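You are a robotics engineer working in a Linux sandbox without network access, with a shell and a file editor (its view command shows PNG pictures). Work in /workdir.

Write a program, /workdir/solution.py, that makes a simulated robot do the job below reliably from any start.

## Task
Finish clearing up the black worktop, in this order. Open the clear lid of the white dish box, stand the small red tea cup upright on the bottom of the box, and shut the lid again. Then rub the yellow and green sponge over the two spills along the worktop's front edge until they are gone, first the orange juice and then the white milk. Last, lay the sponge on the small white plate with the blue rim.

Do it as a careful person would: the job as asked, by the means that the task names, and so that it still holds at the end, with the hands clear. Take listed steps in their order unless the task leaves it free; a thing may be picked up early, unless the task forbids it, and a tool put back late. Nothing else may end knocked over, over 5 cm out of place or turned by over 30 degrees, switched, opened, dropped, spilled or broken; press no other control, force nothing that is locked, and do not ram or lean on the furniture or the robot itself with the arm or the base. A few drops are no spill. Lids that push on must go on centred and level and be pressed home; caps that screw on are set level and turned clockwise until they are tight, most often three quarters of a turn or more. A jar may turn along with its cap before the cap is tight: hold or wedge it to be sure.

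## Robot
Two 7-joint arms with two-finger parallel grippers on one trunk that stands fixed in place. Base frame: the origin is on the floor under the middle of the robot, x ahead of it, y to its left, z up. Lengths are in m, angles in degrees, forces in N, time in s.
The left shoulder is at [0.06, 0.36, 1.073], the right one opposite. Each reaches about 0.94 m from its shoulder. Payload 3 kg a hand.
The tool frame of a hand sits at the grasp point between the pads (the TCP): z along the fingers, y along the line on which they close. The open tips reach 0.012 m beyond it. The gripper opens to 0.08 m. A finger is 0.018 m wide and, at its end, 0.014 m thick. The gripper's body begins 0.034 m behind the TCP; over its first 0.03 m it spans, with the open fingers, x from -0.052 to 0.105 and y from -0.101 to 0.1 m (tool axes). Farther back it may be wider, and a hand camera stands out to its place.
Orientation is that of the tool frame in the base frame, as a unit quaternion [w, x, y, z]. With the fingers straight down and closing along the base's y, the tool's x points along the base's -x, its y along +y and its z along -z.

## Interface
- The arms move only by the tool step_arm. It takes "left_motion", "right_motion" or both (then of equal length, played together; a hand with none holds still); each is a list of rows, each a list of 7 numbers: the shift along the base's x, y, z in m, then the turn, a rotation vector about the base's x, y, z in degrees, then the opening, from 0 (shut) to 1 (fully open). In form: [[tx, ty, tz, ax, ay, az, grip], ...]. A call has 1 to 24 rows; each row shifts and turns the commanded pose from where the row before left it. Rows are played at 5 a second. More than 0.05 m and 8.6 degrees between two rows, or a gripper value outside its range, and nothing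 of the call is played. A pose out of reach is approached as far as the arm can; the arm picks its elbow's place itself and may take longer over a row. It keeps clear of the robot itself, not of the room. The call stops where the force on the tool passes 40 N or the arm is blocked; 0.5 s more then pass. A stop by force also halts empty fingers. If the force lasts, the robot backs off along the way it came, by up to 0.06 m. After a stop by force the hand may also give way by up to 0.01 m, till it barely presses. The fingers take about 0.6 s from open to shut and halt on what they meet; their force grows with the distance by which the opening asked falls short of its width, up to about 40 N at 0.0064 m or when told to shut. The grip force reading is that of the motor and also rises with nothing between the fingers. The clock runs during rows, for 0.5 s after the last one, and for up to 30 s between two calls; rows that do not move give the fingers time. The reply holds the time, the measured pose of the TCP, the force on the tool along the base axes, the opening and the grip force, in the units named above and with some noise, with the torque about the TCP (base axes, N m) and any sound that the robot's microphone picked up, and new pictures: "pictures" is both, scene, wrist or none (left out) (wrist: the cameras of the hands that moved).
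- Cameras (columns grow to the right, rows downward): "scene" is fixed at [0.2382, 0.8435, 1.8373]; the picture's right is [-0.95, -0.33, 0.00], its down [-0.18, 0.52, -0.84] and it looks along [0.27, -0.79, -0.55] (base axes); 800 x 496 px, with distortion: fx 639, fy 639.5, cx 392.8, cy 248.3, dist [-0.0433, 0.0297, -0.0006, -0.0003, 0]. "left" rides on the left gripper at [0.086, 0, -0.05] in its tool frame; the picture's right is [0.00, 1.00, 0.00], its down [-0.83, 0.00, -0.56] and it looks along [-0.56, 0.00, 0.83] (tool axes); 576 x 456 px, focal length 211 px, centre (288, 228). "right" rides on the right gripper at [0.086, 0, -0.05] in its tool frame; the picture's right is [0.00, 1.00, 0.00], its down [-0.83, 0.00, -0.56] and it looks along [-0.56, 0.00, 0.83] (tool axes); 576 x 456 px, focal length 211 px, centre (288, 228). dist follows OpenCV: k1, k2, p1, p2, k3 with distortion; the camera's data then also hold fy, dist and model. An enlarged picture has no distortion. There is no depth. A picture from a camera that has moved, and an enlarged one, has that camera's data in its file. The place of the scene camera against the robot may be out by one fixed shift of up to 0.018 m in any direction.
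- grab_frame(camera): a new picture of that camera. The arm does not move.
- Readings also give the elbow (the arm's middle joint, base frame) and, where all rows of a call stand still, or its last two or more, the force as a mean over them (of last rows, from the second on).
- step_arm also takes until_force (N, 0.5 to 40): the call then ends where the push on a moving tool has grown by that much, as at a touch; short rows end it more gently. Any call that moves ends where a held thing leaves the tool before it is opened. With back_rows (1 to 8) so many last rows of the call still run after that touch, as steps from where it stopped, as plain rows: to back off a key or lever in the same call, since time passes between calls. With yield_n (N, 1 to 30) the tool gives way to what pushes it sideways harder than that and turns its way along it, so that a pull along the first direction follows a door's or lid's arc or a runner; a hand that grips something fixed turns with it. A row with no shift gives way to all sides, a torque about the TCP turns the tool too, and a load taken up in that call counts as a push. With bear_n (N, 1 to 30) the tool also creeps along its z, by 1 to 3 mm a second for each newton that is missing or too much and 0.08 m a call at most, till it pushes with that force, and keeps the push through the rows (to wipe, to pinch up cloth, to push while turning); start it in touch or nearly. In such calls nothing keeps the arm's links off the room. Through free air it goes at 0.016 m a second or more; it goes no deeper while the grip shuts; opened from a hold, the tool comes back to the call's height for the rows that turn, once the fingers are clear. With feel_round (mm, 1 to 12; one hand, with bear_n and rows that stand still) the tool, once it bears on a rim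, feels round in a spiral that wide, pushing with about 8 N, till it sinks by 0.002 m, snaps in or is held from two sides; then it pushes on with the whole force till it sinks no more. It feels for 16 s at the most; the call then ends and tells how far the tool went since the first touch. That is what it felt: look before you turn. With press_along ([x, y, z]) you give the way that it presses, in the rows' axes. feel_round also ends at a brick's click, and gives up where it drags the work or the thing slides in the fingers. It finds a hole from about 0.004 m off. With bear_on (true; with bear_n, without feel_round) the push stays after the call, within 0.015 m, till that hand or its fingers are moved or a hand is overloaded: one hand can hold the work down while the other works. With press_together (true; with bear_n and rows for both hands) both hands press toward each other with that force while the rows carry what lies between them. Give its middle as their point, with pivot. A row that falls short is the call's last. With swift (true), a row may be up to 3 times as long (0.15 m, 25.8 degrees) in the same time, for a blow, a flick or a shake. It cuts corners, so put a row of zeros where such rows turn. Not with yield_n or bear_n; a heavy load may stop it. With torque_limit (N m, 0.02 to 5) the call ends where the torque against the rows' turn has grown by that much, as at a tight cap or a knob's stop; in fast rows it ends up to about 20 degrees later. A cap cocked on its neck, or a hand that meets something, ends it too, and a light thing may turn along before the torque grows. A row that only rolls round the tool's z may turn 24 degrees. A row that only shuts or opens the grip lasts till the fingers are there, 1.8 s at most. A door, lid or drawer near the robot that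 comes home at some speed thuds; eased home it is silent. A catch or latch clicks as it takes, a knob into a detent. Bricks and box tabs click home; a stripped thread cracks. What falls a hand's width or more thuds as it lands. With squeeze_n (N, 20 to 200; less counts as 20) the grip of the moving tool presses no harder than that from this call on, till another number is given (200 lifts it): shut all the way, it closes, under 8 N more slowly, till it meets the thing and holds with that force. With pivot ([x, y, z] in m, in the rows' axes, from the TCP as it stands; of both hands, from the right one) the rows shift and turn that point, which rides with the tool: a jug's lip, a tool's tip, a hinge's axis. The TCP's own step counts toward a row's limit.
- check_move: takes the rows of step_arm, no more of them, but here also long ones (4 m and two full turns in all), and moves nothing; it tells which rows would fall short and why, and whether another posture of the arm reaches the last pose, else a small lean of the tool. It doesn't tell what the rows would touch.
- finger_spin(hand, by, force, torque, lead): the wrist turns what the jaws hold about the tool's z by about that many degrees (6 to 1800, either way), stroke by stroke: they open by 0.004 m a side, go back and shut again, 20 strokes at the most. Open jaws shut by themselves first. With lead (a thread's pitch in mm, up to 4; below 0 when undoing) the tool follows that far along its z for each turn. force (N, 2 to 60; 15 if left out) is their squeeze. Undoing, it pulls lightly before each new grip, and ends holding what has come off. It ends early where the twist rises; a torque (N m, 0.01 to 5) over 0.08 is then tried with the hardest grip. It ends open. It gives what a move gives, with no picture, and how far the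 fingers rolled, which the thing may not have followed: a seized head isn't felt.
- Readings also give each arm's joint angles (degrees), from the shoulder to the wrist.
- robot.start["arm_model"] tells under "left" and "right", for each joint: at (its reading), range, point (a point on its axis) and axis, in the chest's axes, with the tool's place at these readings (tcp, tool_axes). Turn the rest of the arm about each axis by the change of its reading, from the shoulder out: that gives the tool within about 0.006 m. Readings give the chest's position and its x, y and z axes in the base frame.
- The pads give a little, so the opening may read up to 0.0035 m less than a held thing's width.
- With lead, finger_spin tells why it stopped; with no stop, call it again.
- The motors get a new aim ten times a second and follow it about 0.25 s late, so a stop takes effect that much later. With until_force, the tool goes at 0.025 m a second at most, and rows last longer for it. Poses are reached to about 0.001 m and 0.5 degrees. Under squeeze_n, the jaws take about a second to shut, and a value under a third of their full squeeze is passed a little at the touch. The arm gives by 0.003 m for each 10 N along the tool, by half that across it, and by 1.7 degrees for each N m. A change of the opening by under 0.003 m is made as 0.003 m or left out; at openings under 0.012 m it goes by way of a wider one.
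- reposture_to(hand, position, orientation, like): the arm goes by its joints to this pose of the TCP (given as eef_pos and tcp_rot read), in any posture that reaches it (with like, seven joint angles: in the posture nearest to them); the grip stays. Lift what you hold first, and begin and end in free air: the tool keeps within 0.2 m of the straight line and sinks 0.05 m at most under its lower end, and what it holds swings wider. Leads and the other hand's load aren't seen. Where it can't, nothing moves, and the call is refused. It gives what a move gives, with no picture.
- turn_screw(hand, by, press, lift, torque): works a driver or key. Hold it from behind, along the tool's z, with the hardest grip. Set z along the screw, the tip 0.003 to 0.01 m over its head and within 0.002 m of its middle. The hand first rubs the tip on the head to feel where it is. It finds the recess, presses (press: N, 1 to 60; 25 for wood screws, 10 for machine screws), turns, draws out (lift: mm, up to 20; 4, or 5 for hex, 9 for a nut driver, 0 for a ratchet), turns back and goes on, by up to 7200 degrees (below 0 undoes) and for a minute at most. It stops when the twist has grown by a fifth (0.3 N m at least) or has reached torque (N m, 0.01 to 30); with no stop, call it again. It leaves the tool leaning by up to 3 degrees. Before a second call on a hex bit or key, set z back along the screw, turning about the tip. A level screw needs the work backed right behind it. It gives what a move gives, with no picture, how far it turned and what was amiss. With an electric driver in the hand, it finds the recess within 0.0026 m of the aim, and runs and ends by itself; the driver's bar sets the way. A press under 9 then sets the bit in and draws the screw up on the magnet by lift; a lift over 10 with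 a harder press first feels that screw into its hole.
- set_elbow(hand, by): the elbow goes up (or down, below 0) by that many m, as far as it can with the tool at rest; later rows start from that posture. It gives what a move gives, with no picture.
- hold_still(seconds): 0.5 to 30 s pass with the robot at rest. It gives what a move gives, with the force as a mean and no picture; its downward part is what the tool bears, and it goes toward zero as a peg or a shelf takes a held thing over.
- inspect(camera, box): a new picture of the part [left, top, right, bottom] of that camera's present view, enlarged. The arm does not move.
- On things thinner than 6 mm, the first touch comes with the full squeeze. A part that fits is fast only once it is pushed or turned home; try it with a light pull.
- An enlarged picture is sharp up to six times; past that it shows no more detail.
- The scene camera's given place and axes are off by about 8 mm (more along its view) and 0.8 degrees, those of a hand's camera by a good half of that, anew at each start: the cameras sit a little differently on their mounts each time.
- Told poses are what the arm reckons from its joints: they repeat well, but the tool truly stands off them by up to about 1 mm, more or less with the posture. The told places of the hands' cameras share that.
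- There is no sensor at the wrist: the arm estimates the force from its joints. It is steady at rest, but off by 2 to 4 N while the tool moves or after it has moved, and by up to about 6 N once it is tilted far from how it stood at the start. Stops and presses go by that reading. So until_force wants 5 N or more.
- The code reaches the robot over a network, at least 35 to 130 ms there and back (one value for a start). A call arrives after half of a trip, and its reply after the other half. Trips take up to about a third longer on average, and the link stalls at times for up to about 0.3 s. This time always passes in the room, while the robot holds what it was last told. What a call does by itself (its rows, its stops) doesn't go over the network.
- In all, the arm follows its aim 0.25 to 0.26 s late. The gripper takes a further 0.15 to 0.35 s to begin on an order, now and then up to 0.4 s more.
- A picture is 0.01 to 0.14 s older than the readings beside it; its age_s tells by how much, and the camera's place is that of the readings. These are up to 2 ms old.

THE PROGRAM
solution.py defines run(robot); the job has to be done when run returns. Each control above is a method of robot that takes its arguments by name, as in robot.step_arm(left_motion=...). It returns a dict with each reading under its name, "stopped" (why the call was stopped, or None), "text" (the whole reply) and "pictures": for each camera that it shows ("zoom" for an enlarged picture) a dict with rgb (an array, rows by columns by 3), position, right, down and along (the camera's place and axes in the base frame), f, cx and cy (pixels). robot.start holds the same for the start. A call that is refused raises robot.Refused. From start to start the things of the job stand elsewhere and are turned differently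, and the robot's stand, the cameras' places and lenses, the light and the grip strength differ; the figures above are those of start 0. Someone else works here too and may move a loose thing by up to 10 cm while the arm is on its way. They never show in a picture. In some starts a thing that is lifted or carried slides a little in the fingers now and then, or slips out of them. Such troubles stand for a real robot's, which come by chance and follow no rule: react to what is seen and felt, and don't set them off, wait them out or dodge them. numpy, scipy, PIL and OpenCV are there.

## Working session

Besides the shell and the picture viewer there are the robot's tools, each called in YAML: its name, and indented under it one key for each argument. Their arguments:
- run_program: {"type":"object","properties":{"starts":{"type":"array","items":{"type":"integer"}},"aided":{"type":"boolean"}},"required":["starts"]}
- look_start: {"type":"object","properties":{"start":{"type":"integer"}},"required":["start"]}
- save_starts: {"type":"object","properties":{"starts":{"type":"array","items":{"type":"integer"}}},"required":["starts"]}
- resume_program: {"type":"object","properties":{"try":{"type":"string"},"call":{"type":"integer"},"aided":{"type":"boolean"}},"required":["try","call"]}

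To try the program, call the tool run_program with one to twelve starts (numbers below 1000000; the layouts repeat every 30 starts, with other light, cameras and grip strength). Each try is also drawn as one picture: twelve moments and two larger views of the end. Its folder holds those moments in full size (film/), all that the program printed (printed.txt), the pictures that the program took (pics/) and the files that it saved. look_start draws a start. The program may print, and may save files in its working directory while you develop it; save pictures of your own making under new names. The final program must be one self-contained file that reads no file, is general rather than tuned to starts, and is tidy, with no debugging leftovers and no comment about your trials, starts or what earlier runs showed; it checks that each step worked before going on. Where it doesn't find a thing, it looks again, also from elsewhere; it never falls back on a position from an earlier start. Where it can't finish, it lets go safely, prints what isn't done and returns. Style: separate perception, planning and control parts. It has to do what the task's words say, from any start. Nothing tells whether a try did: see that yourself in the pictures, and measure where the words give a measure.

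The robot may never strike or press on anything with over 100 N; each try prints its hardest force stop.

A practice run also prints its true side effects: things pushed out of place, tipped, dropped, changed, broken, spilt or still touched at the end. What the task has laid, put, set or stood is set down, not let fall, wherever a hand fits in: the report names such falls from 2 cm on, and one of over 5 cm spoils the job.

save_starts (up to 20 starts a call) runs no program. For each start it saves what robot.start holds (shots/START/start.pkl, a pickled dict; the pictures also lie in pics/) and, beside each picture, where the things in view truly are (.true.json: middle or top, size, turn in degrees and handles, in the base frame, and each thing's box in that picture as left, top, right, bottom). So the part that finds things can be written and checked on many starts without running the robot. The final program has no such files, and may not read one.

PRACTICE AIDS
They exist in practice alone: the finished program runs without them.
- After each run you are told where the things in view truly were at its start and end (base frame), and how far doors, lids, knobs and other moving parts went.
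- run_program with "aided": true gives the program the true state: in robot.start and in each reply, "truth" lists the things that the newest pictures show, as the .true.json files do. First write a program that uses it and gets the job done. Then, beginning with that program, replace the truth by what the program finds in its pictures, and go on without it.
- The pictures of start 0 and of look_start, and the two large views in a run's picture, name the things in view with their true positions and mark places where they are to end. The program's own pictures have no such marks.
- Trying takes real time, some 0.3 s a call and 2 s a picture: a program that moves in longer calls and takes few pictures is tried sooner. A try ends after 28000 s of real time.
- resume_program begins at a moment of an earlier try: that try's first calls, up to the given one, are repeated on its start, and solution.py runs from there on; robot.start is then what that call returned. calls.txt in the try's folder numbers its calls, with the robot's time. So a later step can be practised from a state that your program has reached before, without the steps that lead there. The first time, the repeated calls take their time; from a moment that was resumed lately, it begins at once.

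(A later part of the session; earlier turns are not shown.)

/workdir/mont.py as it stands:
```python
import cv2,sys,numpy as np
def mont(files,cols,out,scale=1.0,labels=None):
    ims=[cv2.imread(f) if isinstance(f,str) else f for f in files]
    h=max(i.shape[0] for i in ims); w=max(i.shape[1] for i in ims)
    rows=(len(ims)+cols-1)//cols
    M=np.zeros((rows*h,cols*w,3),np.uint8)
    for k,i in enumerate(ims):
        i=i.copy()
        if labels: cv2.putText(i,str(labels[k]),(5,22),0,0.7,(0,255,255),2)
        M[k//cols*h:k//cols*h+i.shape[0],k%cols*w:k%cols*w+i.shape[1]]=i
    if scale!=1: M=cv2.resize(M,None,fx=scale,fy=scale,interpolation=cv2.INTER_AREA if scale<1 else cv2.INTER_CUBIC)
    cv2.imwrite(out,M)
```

```bash
cd /workdir && wc -l src/*.py dev/spy.py off.py && cat src/00_head.py src/10_perception.py
```

```text
  141 src/00_head.py
  152 src/10_perception.py
  287 src/12_finders.py
  314 src/20_planning.py
  272 src/25_motions.py
  140 src/30_control.py
  394 src/40_job.py
   46 dev/spy.py
   52 off.py
 1798 total
"""Clear the worktop: tea cup into the dish box, wipe up two spills, sponge onto the plate.

Parts: geometry and the model of the kitchen, perception, planning, control, and the job itself.
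Lengths are in m and angles in degrees; places are in the robot's base frame unless said otherwise.
"""
import itertools
from dataclasses import dataclass, field, replace

import cv2
import numpy as np
from scipy import ndimage, optimize
from scipy.spatial.transform import Rotation

# ======================================================================================
# Geometry and the model of the kitchen
# ======================================================================================

X, Y, Z = np.eye(3)
HANDS = ("left", "right")
FINGERS_DOWN = np.diag([-1.0, 1.0, -1.0])
MAX_OPENING = 0.08
CAMERA_PLACE = np.array([0.086, 0.0, -0.05])  # in the tool frame
CAMERA_LEAN = 34.2                            # of its view from the tool's z

TOP = 0.82  # height of the worktop
# Fixed furniture as (x range, y range, z range) in the room frame: its origin is on the floor under
# the inner corner of the worktop, x points at the wall behind the box and y runs along the front edge.
WALL_X = 0.615
FURNITURE = {
    "worktop": ((0.0, 0.7), (-0.7, 2.0), (0.0, TOP)),
    "sink top": ((-2.0, 0.0), (-0.7, 0.0), (0.0, TOP)),
    "wall": ((WALL_X, 1.0), (-0.7, 2.0), (0.0, 2.5)),
    "wall cupboard": ((0.285, 0.7), (-0.7, 0.49), (1.505, 2.5)),
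    "cooker hood": ((0.105, 0.7), (0.63, 1.6), (1.54, 2.5)),
    "dish cupboard": ((0.31, 0.7), (-0.7, -0.015), (TOP, 1.37)),
    "hob board": ((0.078, 0.535), (0.615, 1.5), (TOP, 0.833)),
    "hob": ((0.11, 0.56), (0.715, 1.5), (TOP, 0.95)),
    "glassware": ((0.08, 0.31), (-0.7, -0.24), (TOP, 1.2)),
    "tap": ((-1.2, -0.1), (-0.7, -0.3), (TOP, 1.3)),
}

# The dish box in its own frame: origin on the floor under its middle, x from the lid's tab to the hinge.
BOX_FLOOR = TOP + 0.005
BOX_FOOT = np.array([0.135, 0.202])    # half sizes of the bottom
BOX_MOUTH = np.array([0.150, 0.217])   # half sizes under the rim
RIM_HALF = np.array([0.162, 0.229])
RIM_Z, RIM_BAR = 0.989, 0.016
HINGE = np.array([0.150, 0.0, RIM_Z])
LID_HEIGHT, LID_TAPER = 0.138, 0.017
TAB_MIDDLE = np.array([-0.1605, 0.0, 1.009])
TAB_HALF = np.array([0.0125, 0.045, 0.004])
BOWL_RADIUS, BOWL_TOP = 0.092, 0.902

CUP_RADIUS, CUP_FOOT, CUP_HEIGHT = 0.030, 0.016, 0.045
SPONGE_HALF = np.array([0.045, 0.030, 0.015])
PLATE_RADIUS, PLATE_TOP, PLATE_FLOOR = 0.075, 0.842, 0.829


def unit(v):
    return v / np.linalg.norm(v, axis=-1, keepdims=True)


def turn(axis, degrees):
    """Rotation matrix about an axis."""
    return Rotation.from_rotvec(unit(np.asarray(axis, float)) * np.radians(degrees)).as_matrix()


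def turn_between(start, end):
    """Rotation vector, in degrees, that takes one orientation to another."""
    return np.degrees(Rotation.from_matrix(end @ start.T).as_rotvec())


def wrap(degrees, period=360.0):
    return (degrees + period / 2) % period - period / 2


def bearing(v):
    return float(np.degrees(np.arctan2(v[1], v[0])))


def at_height(point, z):
    return np.array([point[0], point[1], z], float)


def hand_axes(yaw, pitch=0.0, roll=0.0):
    """Tool orientation: fingers lean from straight down toward the bearing `yaw`, then roll about themselves."""
    return turn(Z, yaw) @ turn(Y, -pitch) @ FINGERS_DOWN @ turn(Z, roll)


@dataclass(frozen=True)
class Frame:
    """A place on the floor plan with a heading. Heights pass through unchanged."""
    x: float
    y: float
    yaw: float = 0.0

    @property
    def origin(self):
        return np.array([self.x, self.y, 0.0])

    @property
    def axes(self):
        return turn(Z, self.yaw)

    def to_base(self, points):
        return np.asarray(points, float) @ self.axes.T + self.origin

    def to_local(self, points):
        return (np.asarray(points, float) - self.origin) @ self.axes

    def moved(self, shift, by=0.0):
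        return Frame(self.x + shift[0], self.y + shift[1], self.yaw + by)

    def distance(self, other):
        return float(np.hypot(self.x - other.x, self.y - other.y))


def on_lid(points, angle):
    """Where points of the shut lid (box frame) lie when it is open by an angle."""
    return (np.asarray(points, float) - HINGE) @ turn(Y, angle).T + HINGE


@dataclass
class World:
    """What is known of the kitchen. A loose thing is None while it is in a hand or not found."""
    room: Frame = None
    box: Frame = None
    lid: float = 0.0
    bowl: Frame = None
    cup: Frame = None
    sponge: Frame = None
    plate: Frame = None
    spills: dict = field(default_factory=dict)  # name -> points on the worktop


class Failure(Exception):
    """A step could not be done."""


class NoWay(Failure):
    """The arm cannot get to where a step has to be done."""

# ======================================================================================
# Perception: the hands' cameras, and fitting shapes to their pictures
# ======================================================================================

CAMERA_AXES = turn(Y, -CAMERA_LEAN) @ np.array([Y, -X, Z]).T  # right, down and along, in the tool frame


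def sample(image, pixels):
    return ndimage.map_coordinates(image, [pixels[..., 1], pixels[..., 0]], order=1, mode="nearest")


class View:
    """A picture with the place of its camera. `clear` marks the pixels that the hand does not hide."""

    def __init__(self, picture, place, axes, gains=1.0):
        self.rgb = picture["rgb"].astype(np.float32) * np.float32(gains)
        self.grey = cv2.GaussianBlur(self.rgb.mean(2), (0, 0), 0.6)
        self.place, self.axes = place, axes
        self.focal, self.centre = picture["f"], np.array([picture["cx"], picture["cy"]]) - 0.5
        self.clear = np.ones(self.grey.shape, np.uint8)
        self.clear[[0, 1, -2, -1]] = self.clear[:, [0, 1, -2, -1]] = 0

    def project(self, points):
        local = (np.asarray(points) - self.place) @ self.axes
        return self.centre + self.focal * local[..., :2] / local[..., 2:].clip(1e-3)

    def ground(self, pixels, z):
        """Where the rays through pixels meet a level plane."""
        flat = (np.asarray(pixels) - self.centre) / self.focal
        rays = np.concatenate([flat, np.ones_like(flat[..., :1])], -1) @ self.axes.T
        return self.place + rays * (z - self.place[2]) / rays[..., 2:].clip(max=-1e-3)

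    def shows(self, pixels):
        return sample(self.clear, pixels) > 0

    def brightness(self, points):
        """Grey value at points of the room; NaN where they are hidden."""
        columns, rows = np.moveaxis(self.project(points).round().clip(0, np.array(self.grey.shape[::-1]) - 1), -1, 0).astype(int)
        return np.where(self.clear[rows, columns], self.grey[rows, columns], np.nan)

    def cover(self, bodies, margin=0):
        """Mask of the pixels that convex bodies cover, each given by its corners."""
        mask = np.zeros_like(self.clear)
        for corners in bodies:
            pixels = self.project(corners).clip(-3000, 3000)
            cv2.fillConvexPoly(mask, cv2.convexHull(pixels.round().astype(np.int32)), 1)
        return cv2.dilate(mask, np.ones((2 * margin + 1, 2 * margin + 1), np.uint8)) > 0


def corners_of(*spans):
    return np.array(list(itertools.product(*spans)), float)


def edge(start, end, bright, count):
    """Samples (point, direction, way to the brighter side) along a straight edge."""
    start, end = np.asarray(start, float), np.asarray(end, float)
    return np.array([(point, unit(end - start), bright) for point in np.linspace(start, end, count)])


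def placed(edges, axes, origin):
    out = edges @ axes.T
    out[:, 0] += origin
    return out


def across(view, edges):
    """Pixels of edge samples, and unit normals in the picture that point to their brighter side."""
    points, along, bright = np.moveaxis(edges, -2, 0)
    pixels = view.project(points)
    normals = (view.project(points + 1e-3 * along) - pixels)[..., ::-1] * [1, -1]
    normals *= np.sign(((view.project(points + 1e-3 * bright) - pixels) * normals).sum(-1, keepdims=True))
    return pixels, normals / (np.linalg.norm(normals, axis=-1, keepdims=True) + 1e-9)


def contrast(view, edges, reach):
    """For each edge sample, how much brighter its bright side is (-1 to 1); 0 where it is hidden."""
    pixels, normals = across(view, edges)
    bright, dark = sample(view.grey, pixels + reach * normals), sample(view.grey, pixels - reach * normals)
    return (bright - dark) / (bright + dark + 30) * view.shows(pixels)


def fit_edges(views, model, guess, spread, reaches=(6, 3, 2)):
    """Move a model's edges onto the edges in pictures.

    model(values, view) gives the edge samples; `spread` is how far the values may be from the guess.
    Gives the values, and the share of the samples in sight that found their edge.
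    """
    values, share = np.array(guess, float), 0.0
    for reach in reaches:
        steps, rows, gaps, seen = np.arange(-reach - 1, reach + 1.01, 0.25), [], [], 0
        for view in views:
            edges = model(values, view)
            pixels, normals = across(view, edges)
            line = pixels[:, None] + steps[:, None] * normals[:, None]
            profile = sample(view.grey, line)
            rise = (profile[:, 8:] - profile[:, :-8]) / np.sqrt((profile[:, 8:] + profile[:, :-8] + 30) * 250)
            best = (rise * (1 - 0.4 * (steps[4:-4] / reach) ** 2)).argmax(1)
            visible = view.shows(line).all(1)
            found = visible & (rise[np.arange(len(best)), best] > 0.03)
            moved = [view.project(model(values + delta, view)[:, 0]) for delta in np.diag(spread) / 100]
            rows.append(np.stack([((m - pixels) * normals).sum(1) * 100 for m in moved], 1)[found])
            gaps.append(steps[4:-4][best][found])
            seen += visible.sum()
        rows, gaps = np.concatenate(rows), np.concatenate(gaps)
        change = np.zeros(len(values))
        for scale in np.geomspace(reach, 0.6, 5):
            weighted = rows.T / (1 + ((gaps - rows @ change) / scale) ** 2)
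            change = np.linalg.solve(weighted @ rows + np.eye(len(values)), weighted @ gaps + (guess - values) / spread)
        values = values + change * spread
        share = (np.abs(gaps - rows @ change) < 1.2).sum() / max(seen, 20)
    return values, share


class Camera:
    """A hand's camera. How it truly sits on its mount is measured on the fingers that it sees."""

    def __init__(self, picture, opening):
        edges = []
        for side in (-1, 1):  # where the dark pad meets the white finger: along its front, and across its back end
            front, back = side * (opening / 2 + 0.009), side * (opening / 2 + 0.0077)
            edges += [edge((0.0088, front, -0.004), (0.0088, front, 0.0095), side * Y, 14),
                      edge((0.007, back, -0.0062), (-0.006, back, -0.0062), side * Y, 14)]
        edges = np.concatenate(edges)
        view = View(picture, CAMERA_PLACE, CAMERA_AXES)

        def model(values, _):
            twist = Rotation.from_rotvec(np.radians(values[3:])).as_matrix().T
            return placed(edges, twist, CAMERA_PLACE - twist @ (CAMERA_PLACE + values[:3]))

        shifts = corners_of(*[np.arange(-0.012, 0.0121, 0.001)] * 3)
        tried = edges - shifts[:, None, None] * np.array([1, 0, 0])[:, None]
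        shift = shifts[np.minimum(contrast(view, tried, 2.0), 0.35).sum(1).argmax()]
        values, self.share = fit_edges([view], model, [*shift, 0, 0, 0], np.array([0.004] * 3 + [0.4] * 3), (3, 2, 2))
        self.shift, self.twist = values[:3], Rotation.from_rotvec(np.radians(values[3:])).as_matrix()
        pixels, normals = across(view, model(values, view))
        white = np.median([sample(view.rgb[..., c], pixels + 4 * normals) for c in range(3)], 1)
        self.gains = white.mean() / white

    def view(self, picture, opening, load=()):
        """The view that a picture gives. `load` holds the corners of a held thing in the tool frame."""
        tool = np.array([picture["right"], picture["down"], picture["along"]]).T @ CAMERA_AXES.T
        tcp = picture["position"] - tool @ CAMERA_PLACE
        view = View(picture, picture["position"] + tool @ self.shift, tool @ self.twist @ CAMERA_AXES, self.gains)
        view.tcp, view.tool = tcp, tool
        tip = corners_of((-0.009, 0.009), (-0.001, 0.014), (-0.009, 0.012))
        shank = np.concatenate([corners_of((-0.01, 0.01), (0.005, 0.017), [-0.009]),
                                corners_of((-0.011, 0.011), (0.0, 0.028), [-0.036])])
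        hand = [(part + opening / 2 * Y) * [1, side, 1] for part in (tip, shank) for side in (-1, 1)]
        hand.append(corners_of((0.0, 0.022), (-0.1, 0.1), (-0.045, -0.034)))
        view.clear[view.cover([tcp + part @ tool.T for part in hand + [load] if len(part)], 3)] = 0
        return view
```

```bash
cd /workdir && cat src/12_finders.py
```

```text
# ======================================================================================
# Perception: finding the things
# ======================================================================================

BASE = Frame(0.0, 0.0)
ROOM_EDGES = np.concatenate([edge((0, 0.04, TOP), (0, 0.75, TOP), -X, 20),
                             edge((-0.25, -0.004, TOP - 0.03), (-0.03, -0.004, TOP - 0.03), Y, 10)])
BOARD_EDGE = edge((0.2, 0.615, TOP + 0.01), (0.5, 0.615, TOP + 0.01), Y, 14)


def circle(radius, z, count=32):
    """Edge samples round a level disc that is brighter than the ground."""
    out = np.array([turn(Z, angle)[:, 0] for angle in np.arange(count) * 360 / count])
    return np.stack([radius * out + z * Z, np.cross(Z, out), -out], 1)


def outline(view, points, count):
    """Edge samples, evenly spread, round a bright convex body as a camera sees it."""
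    pixels = view.project(points).astype(np.float32)
    ring = cv2.convexHull(pixels, returnPoints=False)[:, 0]
    ring = np.append(ring, ring[0])
    way = np.append(0, np.linalg.norm(np.diff(pixels[ring], axis=0), axis=1).cumsum())
    side, part = np.divmod(np.interp((np.arange(count) + 0.5) * way[-1] / count, way, np.arange(len(ring))), 1)
    start, end = points[ring[side.astype(int)]], points[ring[side.astype(int) + 1]]
    places = start + part[:, None] * (end - start)
    return np.stack([places, unit(end - start), unit(points.mean(0) - places)], 1)


def rounded_block(middle, half, radius):
    """Points on a block with rounded edges."""
    directions = unit(corners_of(*[(1e-3, 0.4, 1)] * 3))
    return np.concatenate([middle + sign * (half - radius + radius * directions) for sign in corners_of(*[(-1, 1)] * 3)])


def search(views, edges, frame, xs, ys, yaws, reach, score=lambda c: c.clip(-0.3, 0.3)):
    """Try an outline all over a grid in a frame. Gives the place where it stands out most, and how much."""
    shifts = frame.to_base(corners_of(xs, ys, [0.0]))
    scores = np.zeros((len(yaws), len(shifts)))
    for (i, yaw), view in itertools.product(enumerate(yaws), views):
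        points, _, way = np.moveaxis(edges @ turn(Z, frame.yaw + yaw).T, 1, 0)
        bright, dark = (view.brightness(shifts[:, None] + points + side * reach * way) for side in (1, -1))
        scores[i] += score(np.nan_to_num((bright - dark) / (bright + dark + 30))).mean(1) / len(views)
    i, j = np.unravel_index(scores.argmax(), scores.shape)
    return Frame(*shifts[j, :2], frame.yaw + yaws[i]), scores[i, j]


def fit_frame(views, edges, guess, spread, reaches=(6, 3, 2)):
    """Fit the place of a rigid outline; edges(view) gives its samples in its own frame."""
    samples = {view: edges(view) for view in views}
    values, share = fit_edges(views, lambda v, view: placed(samples[view], turn(Z, v[2]), v * [1, 1, 0]),
                              [guess.x, guess.y, guess.yaw], np.array(spread), reaches)
    return Frame(*map(float, values)), share


def find_room(views):
    """The room frame, from the dark worktop's front edge and its inner corner."""
    room, _ = search(views, ROOM_EDGES, BASE, np.arange(0.1, 1.0, 0.025), np.arange(-1.0, 0.5, 0.025),
                     np.arange(-70, 71, 3.5), 0.025)
    room, share = fit_frame(views, lambda _: ROOM_EDGES, room, (0.03, 0.03, 3), (10, 5, 2))
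    return refine_room(views, room) if share > 0.4 else None


def refine_room(views, room, edges=np.concatenate([ROOM_EDGES, BOARD_EDGE])):
    return fit_frame(views, lambda _: edges, room, (0.004, 0.004, 0.2), (7, 4, 2))[0]


def box_edges(eye=None):
    """Edges of the box's foot and rim; for an eye in the box's frame, only those that stand against the ground."""
    edges = []
    for axis, sign in itertools.product((0, 1), (-1, 1)):
        out, along = sign * np.eye(3)[axis], np.eye(3)[1 - axis]
        foot, rim = BOX_FOOT[axis] * out + TOP * Z, RIM_HALF[axis] * out + RIM_Z * Z
        past_rim = None if eye is None else (eye - foot) @ out - (rim - foot) @ out * (eye[2] - TOP) / (RIM_Z - RIM_BAR - TOP)
        if eye is None or past_rim > 0.03:
            reach = (BOX_FOOT[1 - axis] - 0.035) * along
            edges.append(edge(foot - reach, foot + reach, -out, 16))
        if eye is None or past_rim < -0.03 and eye[2] > RIM_Z + 0.06:
            reach = (RIM_HALF[1 - axis] - 0.015) * along
            edges.append(edge(rim - reach, rim + reach, -out, 16))
    return np.concatenate(edges)


def refine_box(views, box, reaches=(6, 3, 2)):
    """The box's place, fitted anew from where it was; None if it is not there."""
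    fitted, share = fit_frame(views, lambda view: box_edges(box.to_local(view.place)), box, (0.01, 0.01, 1), reaches)
    return fitted if share > 0.4 else None


TAB_POINTS = rounded_block(TAB_MIDDLE, TAB_HALF, 0.003)


def tab_score(views, box, angle):
    """How well the white tab stands out, on its sides and its ends, with the lid at an angle (-1 to 1)."""
    scores = []
    for view in views:
        edges = outline(view, box.to_base(on_lid(TAB_POINTS, angle)), 60)
        marks, sides = (contrast(view, edges, 2.5) / 0.08).clip(-1, 1), np.abs(edges[:, 1] @ box.axes[:, 1]) > 0.7
        scores.append(min(marks[sides].mean(), marks[~sides].mean()) if 0 < sides.mean() < 1 else 0.0)
    return np.mean(scores)


def fit_tab(views, box, angle, play, reaches):
    """The box's place and the lid's angle that fit the tab best, and the share of its outline that was found."""
    samples = {view: outline(view, box.to_base(on_lid(TAB_POINTS, angle)), 60) for view in views}
    hinge = box.to_base(HINGE)

    def model(values, view):
        swing = turn(box.axes[:, 1], values[2] - angle)
        return placed(samples[view], swing, hinge - swing @ hinge + values * [1, 1, 0])

    values, share = fit_edges(views, model, [0, 0, angle], np.array([play, play, 2.0]), reaches)
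    return box.moved(values[:2]), float(values[2]), share


def find_lid(views, box):
    """The angle of the lid, from its tab; None if the tab is not seen."""
    angles = np.arange(0.0, 83.0)
    scores = np.array([tab_score(views, box, angle) for angle in angles])
    if scores.max() < 0.3:
        return None
    angle = np.median(angles[(scores > scores.max() - 0.05) & (np.abs(angles - angles[scores.argmax()]) < 6)])
    return max(fit_tab(views, box, angle, 1e-5, (3, 2))[1], 0.0)


def find_box(views, room):
    """The box, with the side on which the lid has its tab."""
    box, _ = search(views, box_edges()[::2], room, np.arange(0.1, 0.5, 0.02), np.arange(-0.1, 0.9, 0.02),
                    np.arange(-90, 90, 5), 0.012, lambda c: c.clip(0, 0.3))
    box = refine_box(views, box, (8, 4, 2))
    return box and max((box, box.moved((0, 0), 180)),
                       key=lambda box: max(tab_score(views, box, angle) for angle in np.arange(0, 83, 2)))


def find_bowl(view, box):
    """The bowl in the box: white on white, so either side of its rim may be the brighter."""
    return search([view], circle(BOWL_RADIUS, BOWL_TOP, 48), box, np.arange(-0.055, 0.056, 0.003),
                  np.arange(-0.125, 0.126, 0.003), [0], 0.004, lambda c: np.abs(c).clip(0, 0.05))[0]


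def find_plate(views, room):
    rim = circle(PLATE_RADIUS, PLATE_TOP)
    plate, _ = search(views, rim, room, np.arange(0.03, 0.55, 0.008), np.arange(-0.1, 0.85, 0.008), [0], 0.007)
    plate, share = fit_frame(views, lambda _: rim, plate, (0.01, 0.01, 1e-3), (8, 4, 2))

    def blueness(radius):
        points = plate.to_base(circle(radius, PLATE_TOP - 0.002)[:, 0])
        return np.mean([sample(view.rgb[..., 2] - view.rgb[..., 0], view.project(points)) for view in views])

    return plate if share > 0.35 and blueness(PLATE_RADIUS - 0.009) > blueness(PLATE_RADIUS - 0.03) + 1 else None


COLOURS = {"red": (2, 12, 0.45), "orange": (26, 8, 0.35), "yellow": (50, 9, 0.4), "green": (125, 35, 0.2)}
DIRECTIONS = circle(1, 0, 36)[:, 0, :2]


def coloured(rgb, name):
    """How strongly each pixel has a colour, which is given by its hue, its spread and its least saturation."""
    hue, saturation, value = np.moveaxis(cv2.cvtColor(cv2.GaussianBlur(rgb, (0, 0), 0.7), cv2.COLOR_RGB2HSV), 2, 0)
    middle, spread, least = COLOURS[name]
    return saturation * value * ((np.abs(wrap(hue - middle)) < spread) & (saturation > least) & (saturation * value > 8))


def main_patch(mask, weights=None):
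    """The largest connected part of a mask, or the one with most weight."""
    labels, _ = ndimage.label(mask)
    sizes = np.bincount(labels[mask], None if weights is None else weights[mask], minlength=2)
    return labels == 1 + sizes[1:].argmax()


def patches(view, *names):
    """Masks of the patches that hold the first colour and may hold the others, without their faint reflections."""
    strengths = [coloured(view.rgb, name) * view.clear for name in names]
    labels, _ = ndimage.label(ndimage.binary_closing(sum(strengths) > 0, iterations=2))
    sizes = np.bincount(labels[strengths[0] > 0], minlength=1)
    for label in 1 + np.flatnonzero(sizes[1:] > 20):
        parts = [strength * (labels == label) for strength in strengths]
        near = ndimage.distance_transform_edt(parts[0] == 0) < 1.5 * np.sqrt(sizes[label])
        firm = near & (sum(part > 0.35 * np.percentile(part[part > 0], 85) for part in parts if part.any()) > 0)
        yield main_patch(ndimage.binary_closing(firm, iterations=2) | firm, parts[0])


def silhouette_gaps(view, mask):
    """A function that tells, in each direction, by how many pixels a body's points stand out over a patch."""
    pixels = np.argwhere(mask & ~ndimage.binary_erosion(mask))[:, ::-1]
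    reach = pixels @ DIRECTIONS.T
    uncut = view.shows(pixels[reach.argmax(0)] + 3 * DIRECTIONS)

    def gaps(points):
        over = (view.project(points) @ DIRECTIONS.T).max(0) - reach.max(0) + 0.4
        return np.where(uncut, over, over.clip(max=0)) / max(uncut.mean(), 0.1)

    return gaps


@dataclass
class Sighting:
    place: Frame
    stance: str
    error: float  # mean distance between the outline that is seen and the one that is expected


def fit_body(view, mask, stances, floor):
    """Where and how a thing stands, from its patch. stances: name -> (points on a floor at 0, headings to try)."""
    gaps, middle, sightings = silhouette_gaps(view, mask), np.argwhere(mask).mean(0)[::-1], []
    for (stance, (body, yaws)) in stances.items():
        body = body + floor * Z
        guess = view.ground(middle, body[:, 2].mean())
        for yaw in yaws:
            fit = optimize.least_squares(lambda v: gaps(Frame(*v).to_base(body)), [*guess[:2], yaw], loss="soft_l1",
                                         x_scale=(0.001, 0.001, 1), max_nfev=20, diff_step=1e-5)
            scale = (guess - view.place) @ view.axes[:, 2] / view.focal
            sightings.append(Sighting(Frame(*map(float, fit.x)), stance, np.abs(fit.fun).mean() * scale))
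    return min(sightings, key=lambda sighting: sighting.error)


CUP_POINTS = np.concatenate([circle(CUP_FOOT, 0)[:, 0], circle(CUP_RADIUS, CUP_HEIGHT)[:, 0]])
CUP_LYING = turn(Y, 90 - np.degrees(np.arctan2(CUP_RADIUS - CUP_FOOT, CUP_HEIGHT)))  # mouth toward x
CUP_STANCES = {
    "upright": (CUP_POINTS, [0]),
    "upside down": (CUP_POINTS * [1, 1, -1] + CUP_HEIGHT * Z, [0]),
    "lying": ((CUP_POINTS - CUP_FOOT * X) @ CUP_LYING.T - 0.03 * X, np.arange(0, 360, 60)),
}
SPONGE_STANCES = {"flat": (rounded_block((SPONGE_HALF[2] + 0.001) * Z, SPONGE_HALF + 0.0015, 0.003), np.arange(0, 180, 45))}


def find_thing(view, world, colours, stances):
    """The best sighting of a coloured thing on the worktop or in the box; None if there is none."""
    sightings = []
    for mask in patches(view, *colours):
        middle = np.argwhere(mask).mean(0)[::-1]
        spot = view.ground(middle, TOP + 0.02)
        x, y, _ = world.room.to_local(spot)
        if -0.03 < x < WALL_X and -0.3 < y < 0.9:
            boxed = (np.abs(world.box.to_local(spot)[:2]) < BOX_FOOT).all()
            sightings.append(fit_body(view, mask, stances, BOX_FLOOR if boxed else TOP))
    return min((s for s in sightings if s.error < 0.008), key=lambda s: s.error, default=None)


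def find_cup(view, world):
    return find_thing(view, world, ["red"], CUP_STANCES)


def find_sponge(view, world):
    return find_thing(view, world, ["green", "yellow"], SPONGE_STANCES)


SPILLS = ("orange juice", "white milk")
STRIP = np.stack(np.meshgrid(np.arange(0.008, 0.2, 0.002), np.arange(-0.1, 0.61, 0.002), [TOP], indexing="ij"), -1)[:, :, 0]


def wet_strip(view, world):
    """The worktop's front strip from above: where it is bare, and where each kind of spill wets it."""
    bodies = [world.box.to_base(np.concatenate([corners_of(*np.outer(half + 0.004, (-1, 1)), [z]) for half, z in
                                                ((BOX_FOOT, TOP), (RIM_HALF, RIM_Z - RIM_BAR), (RIM_HALF, RIM_Z))]))]
    for thing, points in ((world.plate, np.concatenate([circle(PLATE_RADIUS + 0.003, z)[:, 0] for z in (0.015, 0.022)])),
                          (world.sponge, SPONGE_STANCES["flat"][0]), (world.cup, CUP_POINTS)):
        if thing:
            bodies.append(thing.to_base(points + TOP * Z))
    points = world.room.to_base(STRIP)
    pixels = view.project(points)
    bare = sample(((view.clear > 0) & ~view.cover(bodies, 2)).astype(np.float32), pixels) > 0.99
    front, _ = fit_frame([view], lambda _: ROOM_EDGES[:20], world.room, (0.005, 1e-4, 0.5), (10, 4))
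    bare &= front.to_local(points)[..., 0] > 0.006
    rgb = np.stack([sample(view.rgb[..., c], pixels) for c in range(3)], -1)
    ground = np.median(rgb[bare]) if bare.any() else 0.0
    pale = (rgb.min(2) > 2 * ground + 25) & (rgb.min(2) > 0.75 * rgb.max(2))
    orange = coloured(rgb, "orange") > 0.4 * ground + 14
    return bare, dict(zip(SPILLS, (orange & bare, pale & bare)))


def find_spill(view, world, name):
    """Points on the worktop that a spill covers."""
    wet = ndimage.binary_opening(wet_strip(view, world)[1][name], iterations=2)
    return world.room.to_base(STRIP[ndimage.binary_dilation(main_patch(wet))]) if wet.sum() > 50 else None


def find_rest(views, world, name):
    """What is left on and round a spill's place. A lamp's glare is not in the same place in two views; a spill is."""
    spill = world.room.to_local(world.spills[name])
    near = ((STRIP > spill.min(0) - 0.035) & (STRIP < spill.max(0) + 0.035)).all(2)
    strips = [wet_strip(view, world) for view in views]
    wet = near & np.any([wet[name] for _, wet in strips], 0)
    for bare, seen in strips:
        wet &= ndimage.binary_dilation(seen[name], iterations=2) | ~bare
    return world.room.to_base(STRIP[wet])
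```

```bash
cd /workdir && cat src/20_planning.py
```

```text
# ======================================================================================
# Planning: the arm's kinematics, room to move, and the search for paths
# ======================================================================================

def _hand_spheres():
    """Spheres (x, y, z, radius) that cover the gripper's body, its camera and the wrist, in the tool frame."""
    spheres = [(x, y, -0.044, 0.008) for x in (-0.014, 0.014) for y in np.linspace(-0.095, 0.095, 9)]
    spheres += [(0.0, y, z, r) for y in np.linspace(-0.081, 0.081, 6) for z, r in ((-0.060, 0.022), (-0.086, 0.024))]
    spheres += [(0.0, y, -0.128, 0.022) for y in (-0.084, -0.055, 0.055, 0.084)]
    spheres += [(-0.041, y, z, 0.013) for y in (-0.012, 0.012) for z in (-0.058, -0.075)]
    spheres += [(0.092, 0.0, -0.067, 0.022), (0.058, 0.0, -0.087, 0.009)]
    spheres += [(0.0, 0.0, z, 0.046) for z in (-0.135, -0.17, -0.21, -0.25)]
    return np.array(spheres)


HAND_SPHERES = _hand_spheres()
FINGER_SPHERES = np.array([(0.0, 0.007, 0.002, 0.009), (0.0, 0.014, -0.020, 0.011)])
NO_LOAD = np.zeros((0, 4))
HAND_MARGIN, ARM_MARGIN = 0.004, 0.010


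def carried(spheres, tcp, tool):
    """Centres (poses, spheres, 3) and radii of spheres that ride on the tool."""
    return tcp[:, None] + spheres[:, :3] @ tool.transpose(0, 2, 1), spheres[:, 3]


class Chain:
    """Kinematics of one arm, for many postures at once (rows of seven joint angles)."""

    def __init__(self, model, chest):
        self.zero = np.array(model["at"], float)
        self.low, self.high = np.array(model["range"], float).T
        self.points = np.array(model["point"]) + chest
        self.axes = np.array([unit(np.array(a)) for a in model["axis"]])
        self.tcp = np.array(model["tcp"]) + chest
        self.tool = Rotation.from_matrix(np.array(model["tool_axes"]).T).as_matrix()
        self.cross = np.array([np.cross(np.eye(3), a) for a in self.axes])
        self.shoulder = self.points[0]
        self.sense = np.sign(self.axes[0, 2])  # the left arm is the mirror image of the right one

    def forward(self, q):
        """Joint places, joint axes, TCP and tool axes."""
        angle = np.radians(np.atleast_2d(q) - self.zero)
        rot, shift = np.eye(3)[None], np.zeros((len(angle), 3))
        places, axes = np.empty((2, len(angle), 7, 3))
        for i, (point, k) in enumerate(zip(self.points, self.cross)):
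            places[:, i], axes[:, i] = rot @ point + shift, rot @ self.axes[i]
            a = angle[:, i, None, None]
            rot = rot @ (np.eye(3) + np.sin(a) * k + (1 - np.cos(a)) * (k @ k))
            shift = places[:, i] - rot @ point
        return places, axes, rot @ self.tcp + shift, rot @ self.tool

    def pose(self, q):
        _, _, tcp, tool = self.forward(q)
        return tcp[0], tool[0]

    def approach(self, q, place, axes, steps, damping=1e-5):
        """Least joint motion toward a pose, as the arm itself moves. Gives the postures and what is left over."""
        q = np.array(q, float)
        for step in range(steps + 1):
            joints, hinges, tcp, tool = self.forward(q)
            twist = Rotation.from_matrix(axes @ tool.transpose(0, 2, 1)).as_rotvec()
            error = np.concatenate([place - tcp, twist], 1)
            if step == steps:
                return q, np.linalg.norm(error * [1, 1, 1, 0.1, 0.1, 0.1], axis=1)
            jac = np.concatenate([np.cross(hinges, tcp[:, None] - joints), hinges], 2)
            gram = jac.transpose(0, 2, 1) @ jac + damping * np.eye(6)
            move = np.degrees(jac @ np.linalg.solve(gram, error[..., None]))[..., 0]
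            move /= np.maximum(1.0, np.abs(move).max(1, keepdims=True) / 35.0)
            q = np.clip(q + move, self.low, self.high)

    def seeds(self, place, axes):
        """Postures with the elbow at several places, from which to solve for poses: (poses, seeds, 7)."""
        facing = np.degrees(np.arctan2(*(place - self.shoulder)[:, 1::-1].T)) * self.sense
        swings = [(0, 0, 0), (35, -20, -35), (-35, -20, 35), (35, 25, -35), (-35, 25, 35), (70, -45, -75),
                  (-70, -45, 75), (70, 45, -75), (-70, 45, 75)]
        q = np.tile([0.0, 0.0, 0.0, 110.0, 0.0, 55.0, 0.0], (len(place), len(swings), 1))
        q[..., :3] = swings
        q[..., 0] += facing[:, None]
        _, hinges, _, tool = self.forward(q.reshape(-1, 7))
        wanted = np.repeat(axes, len(swings), 0)
        sine = sum(np.einsum("ni,ni->n", np.cross(tool[..., k], wanted[..., k]), hinges[:, 6]) for k in (0, 1))
        cosine = sum(np.einsum("ni,ni->n", tool[..., k], wanted[..., k]) for k in (0, 1))
        middle = (self.low[6] + self.high[6]) / 2
        q[..., 6] = (wrap(np.degrees(np.arctan2(sine, cosine)) - middle) + middle).reshape(q.shape[:2])
        return np.clip(q, self.low + 5, self.high - 5)

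    def strain(self, q):
        """0 for an easy posture, 1 or more where a joint is too near its end or the arm too straight."""
        room = np.minimum(q - self.low, self.high - q)
        easy = np.array([38.0, 22.0, 38.0, 12.0, 38.0, 18.0, 38.0])
        least = np.array([18.0, 6.0, 18.0, 4.0, 18.0, 4.0, 10.0])
        stretched = (52.0 - q[:, 3]) / 16.0
        return np.maximum(((easy - room) / (easy - least)).max(1), stretched).clip(0)

    def spheres(self, q):
        """Centres (postures, spheres, 3) and radii that cover the arm, from the wrist to the shoulder."""
        joints, hinges, tcp, tool = self.forward(q)
        shoulder, upper, elbow, wrist = joints[:, 0], joints[:, 2], joints[:, 3], joints[:, 4]
        along = hinges[:, 4] * np.sign(np.einsum("ni,ni->n", hinges[:, 4], wrist - elbow))[:, None]
        side = hinges[:, 5] * self.sense
        arm = [(wrist + side * s, 0.057) for s in (0.0, 0.04, 0.07)]
        arm += [((wrist + tcp - 0.207 * tool[..., 2]) / 2, 0.05)]
        arm += [(wrist - along * a + side * s, r) for a, s, r in (
            (0.06, 0.09, 0.034), (0.10, 0.085, 0.032), (0.14, 0.075, 0.032), (0.18, 0.045, 0.05),
            (0.22, 0.0, 0.06), (0.27, 0.0, 0.06), (0.32, 0.0, 0.06))]
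        arm += [(elbow + hinges[:, 3] * s, 0.06) for s in (-0.06, 0.0, 0.06)]
        arm += [(shoulder + (upper - shoulder) * t, 0.063) for t in (0.8, 0.6, 0.4)]
        return np.stack([c for c, _ in arm], 1), np.array([r for _, r in arm])

    def body(self, q):
        """The same for the hand and the arm together."""
        _, _, tcp, tool = self.forward(q)
        return tuple(np.concatenate(parts, axis) for parts, axis in
                     zip(zip(carried(HAND_SPHERES[18:], tcp, tool), self.spheres(q)), (1, 0)))


def slab(frame, middle, half, lean=np.eye(3)):
    """A block (middle, axes, half sizes) that is given in a frame."""
    return frame.to_base(middle), frame.axes @ lean, np.asarray(half, float)


def sloping_walls(low_half, low_z, high_half, high_z, thickness):
    """The four walls of a tub or a dome as (middle, half sizes, lean)."""
    for axis, sign in itertools.product((0, 1), (-1, 1)):
        spread = high_half[axis] - low_half[axis]
        middle, half = (low_z + high_z) / 2 * Z, np.full(3, np.hypot(high_z - low_z, spread) / 2)
        middle[axis] = sign * ((low_half[axis] + high_half[axis]) / 2 - thickness / 2)
        half[axis], half[1 - axis] = thickness / 2, (low_half[1 - axis] + high_half[1 - axis]) / 2
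        yield middle, half, turn((Y, -X)[axis], sign * np.degrees(np.arctan2(spread, high_z - low_z)))


def solids(world):
    """The kitchen as lists of blocks by name, and of upright drums (middle, radius, half height) by name."""
    blocks = {name: [slab(world.room, np.mean(span, 1), np.ptp(span, axis=1) / 2)] for name, span in FURNITURE.items()}
    box = world.box
    blocks["box"] = [slab(box, *wall) for wall in sloping_walls(BOX_FOOT, TOP, BOX_MOUTH, RIM_Z, 0.005)]
    blocks["rim"] = [slab(box, *wall) for wall in sloping_walls(RIM_HALF, RIM_Z - RIM_BAR, RIM_HALF, RIM_Z, 0.014)]
    crown, crown_z = BOX_MOUTH - LID_TAPER, RIM_Z + LID_HEIGHT
    panes = list(sloping_walls(BOX_MOUTH, RIM_Z, crown, crown_z, 0.004))
    panes += [((crown_z - 0.002) * Z, (*crown, 0.002), np.eye(3)), (TAB_MIDDLE, TAB_HALF, np.eye(3))]
    blocks["lid"] = [slab(box, on_lid(middle, world.lid), half, turn(Y, world.lid) @ lean)
                     for middle, half, lean in panes]
    if world.sponge:
        blocks["sponge"] = [slab(world.sponge, (TOP + SPONGE_HALF[2]) * Z, SPONGE_HALF)]
    drums = {}
    for name, radius, top in (("cup", CUP_RADIUS, TOP + CUP_HEIGHT + 0.005), ("plate", PLATE_RADIUS, PLATE_TOP),
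                              ("bowl", BOWL_RADIUS, BOWL_TOP)):
        thing = getattr(world, name)
        if thing:
            drums[name] = (at_height(thing.origin, (TOP + top) / 2), radius, (top - TOP) / 2)
    return blocks, drums


class Space:
    """Room to move: the kitchen, the other arm, and what the fingers hold and may touch."""

    def __init__(self, world, other_arm, opening=MAX_OPENING, touch=(), load=NO_LOAD):
        blocks, self.drums = solids(world)
        self.other_arm, self.touch = other_arm, touch
        finger = FINGER_SPHERES + [0, opening / 2, 0, 0]
        self.tips = np.concatenate([finger, finger * [1, -1, 1, 1], load])
        names, parts = zip(*[(name, part) for name in blocks for part in blocks[name]])
        self.touchable = np.array([name in touch for name in names])
        self.axes = np.concatenate([axes for _, axes, _ in parts], 1).astype(np.float32)
        self.offset = np.concatenate([middle @ axes for middle, axes, _ in parts]).astype(np.float32)
        self.half = np.concatenate([half for _, _, half in parts]).astype(np.float32)

    def distance(self, points, touching=False):
        """Distance from points (..., 3) to the nearest thing."""
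        flat = points.reshape(-1, 3).astype(np.float32)
        out = np.abs(flat @ self.axes - self.offset) - self.half
        x, y, z = out[:, 0::3], out[:, 1::3], out[:, 2::3]
        gap = np.sqrt(x.clip(0) ** 2 + y.clip(0) ** 2 + z.clip(0) ** 2) + np.maximum(np.maximum(x, y), z).clip(max=0)
        gap = (gap[:, ~self.touchable] if touching else gap).min(1)
        for name, (middle, radius, half) in self.drums.items():
            if not (touching and name in self.touch):
                side = np.hypot(flat[:, 0] - middle[0], flat[:, 1] - middle[1]) - radius
                over = np.abs(flat[:, 2] - middle[2]) - half
                gap = np.minimum(gap, np.hypot(side.clip(0), over.clip(0)) + np.maximum(side, over).clip(max=0))
        return gap.reshape(points.shape[:-1])

    def in_sight(self, eye, target, width=0.02):
        line = target + np.linspace(0.06, np.linalg.norm(eye - target), 20)[:, None] * unit(eye - target)
        return self.distance(line).min() > width

    def hand_room(self, tcp, tool):
        """For each tool pose, the room that the hand has beyond its safety margin; below 0 it is too tight."""
        (body, body_radii), (tips, tip_radii) = carried(HAND_SPHERES, tcp, tool), carried(self.tips, tcp, tool)
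        return np.minimum((self.distance(body) - body_radii).min(1) - HAND_MARGIN,
                          (self.distance(tips, touching=True) - tip_radii).min(1) - HAND_MARGIN / 2)

    def arm_room(self, chain, q):
        """The same for the arm at each posture, against the kitchen and the robot itself."""
        def gap(a, a_radii, b, b_radii):
            squares = (a ** 2).sum(2)[..., None] + (b ** 2).sum(-1)[..., None, :] - 2 * a @ np.swapaxes(b, -1, -2)
            return (np.sqrt(squares.clip(0)) - a_radii[:, None] - b_radii).min((1, 2))

        centres, radii = chain.body(q)
        first = len(HAND_SPHERES) - 18
        arm, near, gripper = slice(first, None), slice(0, first + 4), slice(0, first - 4)
        forearm, upper_arm = slice(first + 4, first + 11), slice(-3, None)
        column = chain.shoulder + np.array([0.03, -0.05, -0.13, -0.21, -0.29])[:, None] * Z
        return np.min([(self.distance(centres[:, arm]) - radii[arm]).min(1) - ARM_MARGIN,
                       gap(centres, radii, *self.other_arm) - 0.035,
                       gap(centres[:, near], radii[near], column, np.array([0.12, 0.12, 0.075, 0.075, 0.1])),
                       gap(centres[:, near], radii[near], centres[:, upper_arm], radii[upper_arm]),
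                       gap(centres[:, gripper], radii[gripper], centres[:, forearm], radii[forearm])], 0)

    def clearance(self, chain, q):
        return np.minimum(self.hand_room(*chain.forward(q)[2:]), self.arm_room(chain, q))


@dataclass
class Option:
    """One way to do a step: tool poses (place, axes) to pass through, and how little it is liked."""
    poses: list
    cost: float = 0.0
    note: object = None
    posture: np.ndarray = None    # where the arm is to start it from
    final: np.ndarray = None      # and where it ends up
    clearance: float = 0.0


def best_options(chain, options, spaces, now, reposture=True, least=0.0, count=4):
    """The best options that the arm can follow, best first.

    spaces[i] is the room on the way to pose i. With `reposture` the arm may take any posture for the first
    pose, else it goes there straight from the posture `now`.
    """
    if not options:
        return []
    places = np.array([[place for place, _ in o.poses] for o in options])
    axes = np.array([[tool for _, tool in o.poses] for o in options])
    roomy = np.min([space.hand_room(places[:, i], axes[:, i]) for i, space in enumerate(spaces)], 0) >= least
    if not roomy.any():
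        return []
    options, places, axes = list(itertools.compress(options, roomy)), places[roomy], axes[roomy]
    if reposture:
        seeds = np.concatenate([chain.seeds(places[:, 0], axes[:, 0]), np.tile(now, (len(options), 1, 1))], 1)
        which = np.repeat(np.arange(len(options)), seeds.shape[1])
        q, error = chain.approach(seeds.reshape(-1, 7), places[which, 0], axes[which, 0], 14, damping=1e-3)
        ok = (error < 0.002) & (chain.strain(q) < 1)
        q, which = q[ok], which[ok]
        _, distinct = np.unique(np.c_[which, np.round(q[:, [0, 2, 4]] / 14)], axis=0, return_index=True)
        q, which = q[distinct], which[distinct]
        places, axes = (np.concatenate([a[:, :1], a], 1) for a in (places, axes))
    else:
        which, q = np.arange(len(options)), np.tile(now, (len(options), 1))
        places, axes = (np.concatenate([np.repeat(a[None, None], len(options), 0), b], 1)
                        for a, b in zip(chain.pose(now), (places, axes)))
    first, room, strain = q.copy(), np.full(len(q), np.inf), np.zeros(len(q))
    for leg, space in enumerate(spaces):
        shift = places[:, leg + 1] - places[:, leg]
        twist = Rotation.from_matrix(axes[:, leg + 1] @ axes[:, leg].transpose(0, 2, 1)).as_rotvec()
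        steps = int(np.ceil(max(np.linalg.norm(shift, axis=1).max() / 0.03,
                                np.linalg.norm(twist, axis=1).max() / 0.2, 0.5)))
        for t in np.arange(1, steps + 1) / steps:
            if not len(q):
                return []
            place, tool = places[:, leg] + shift * t, Rotation.from_rotvec(twist * t).as_matrix() @ axes[:, leg]
            after, error = chain.approach(q, place[which], tool[which], 2)
            strain = np.maximum(strain, np.maximum(chain.strain(after), (np.abs(after - q).max(1) - 15) / 15))
            ok = (error < 0.003) & (strain < 1)
            if ok.any():
                left, index = np.unique(which[ok], return_inverse=True)
                room[ok] = np.min([room[ok], space.hand_room(place[left], tool[left])[index],
                                   space.arm_room(chain, after[ok])], 0)
            ok &= room >= least
            q, which, first, room, strain = after[ok], which[ok], first[ok], room[ok], strain[ok]
    cost = (np.array([o.cost for o in options])[which] + tightness(room) + 2 * strain ** 2
            + np.abs(first - now).sum(1) / 400 + (np.abs(first[:, [0, 2, 4]]).max(1) / 130) ** 2 / 2)
    return [replace(options[which[i]], posture=first[i], final=q[i], clearance=float(room[i]), cost=float(cost[i]))
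            for i in np.argsort(cost)[:count]]


def joint_route(chain, space, start, goal, rng):
    """Postures that lead from one posture to another on straight lines in joint space, or None."""
    ends = space.clearance(chain, np.array([start, goal]))

    def room(a, b):
        """How far each of the lines a -> b stays above the room it needs; less is needed near the two ends."""
        a, b = np.broadcast_arrays(np.atleast_2d(a), np.atleast_2d(b))
        t = np.linspace(0, 1, int(np.abs(b - a).max() / 4) + 2)[:, None, None]
        q = (a + (b - a) * t).reshape(-1, 7)
        need = np.min([np.full(len(q), 0.02)] + [end - 0.001 + np.abs(q - posture).max(1) * 0.0008
                                                 for end, posture in zip(ends, (start, goal))], 0)
        return (space.clearance(chain, q) - need).reshape(len(t), -1).min(0)

    if room(start, goal)[0] >= 0:
        return [goal]
    trees = [[[start]], [[goal]]]
    for spread in (12, 20, 30, 30, 40, 40, 50, 50):
        vias = start + (goal - start) * rng.uniform(0, 1, (150, 1)) + rng.normal(0, spread, (150, 7))
        vias = vias[chain.strain(vias) < 1]
        vias = vias[space.clearance(chain, vias) > 0.03][:30] if len(vias) else vias
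        if not len(vias):
            continue
        reached = []
        for tree in trees:
            routes = [min(tree, key=lambda r: np.abs(r[-1] - via).sum() + 40 * len(r)) for via in vias]
            free = room(np.array([r[-1] for r in routes]), vias) >= 0
            reached.append([r + [via] if ok else None for r, via, ok in zip(routes, vias, free)])
            tree += [r for r in reached[-1] if r]
        whole = [a[1:] + b[-2::-1] for a, b in zip(*reached) if a and b]
        if whole:
            return min(whole, key=lambda r: np.abs(np.diff([start] + r, axis=0)).max(1).sum())
    return None


def tightness(room):
    return 3 * (1 - room.clip(max=0.02) / 0.02) ** 2
```

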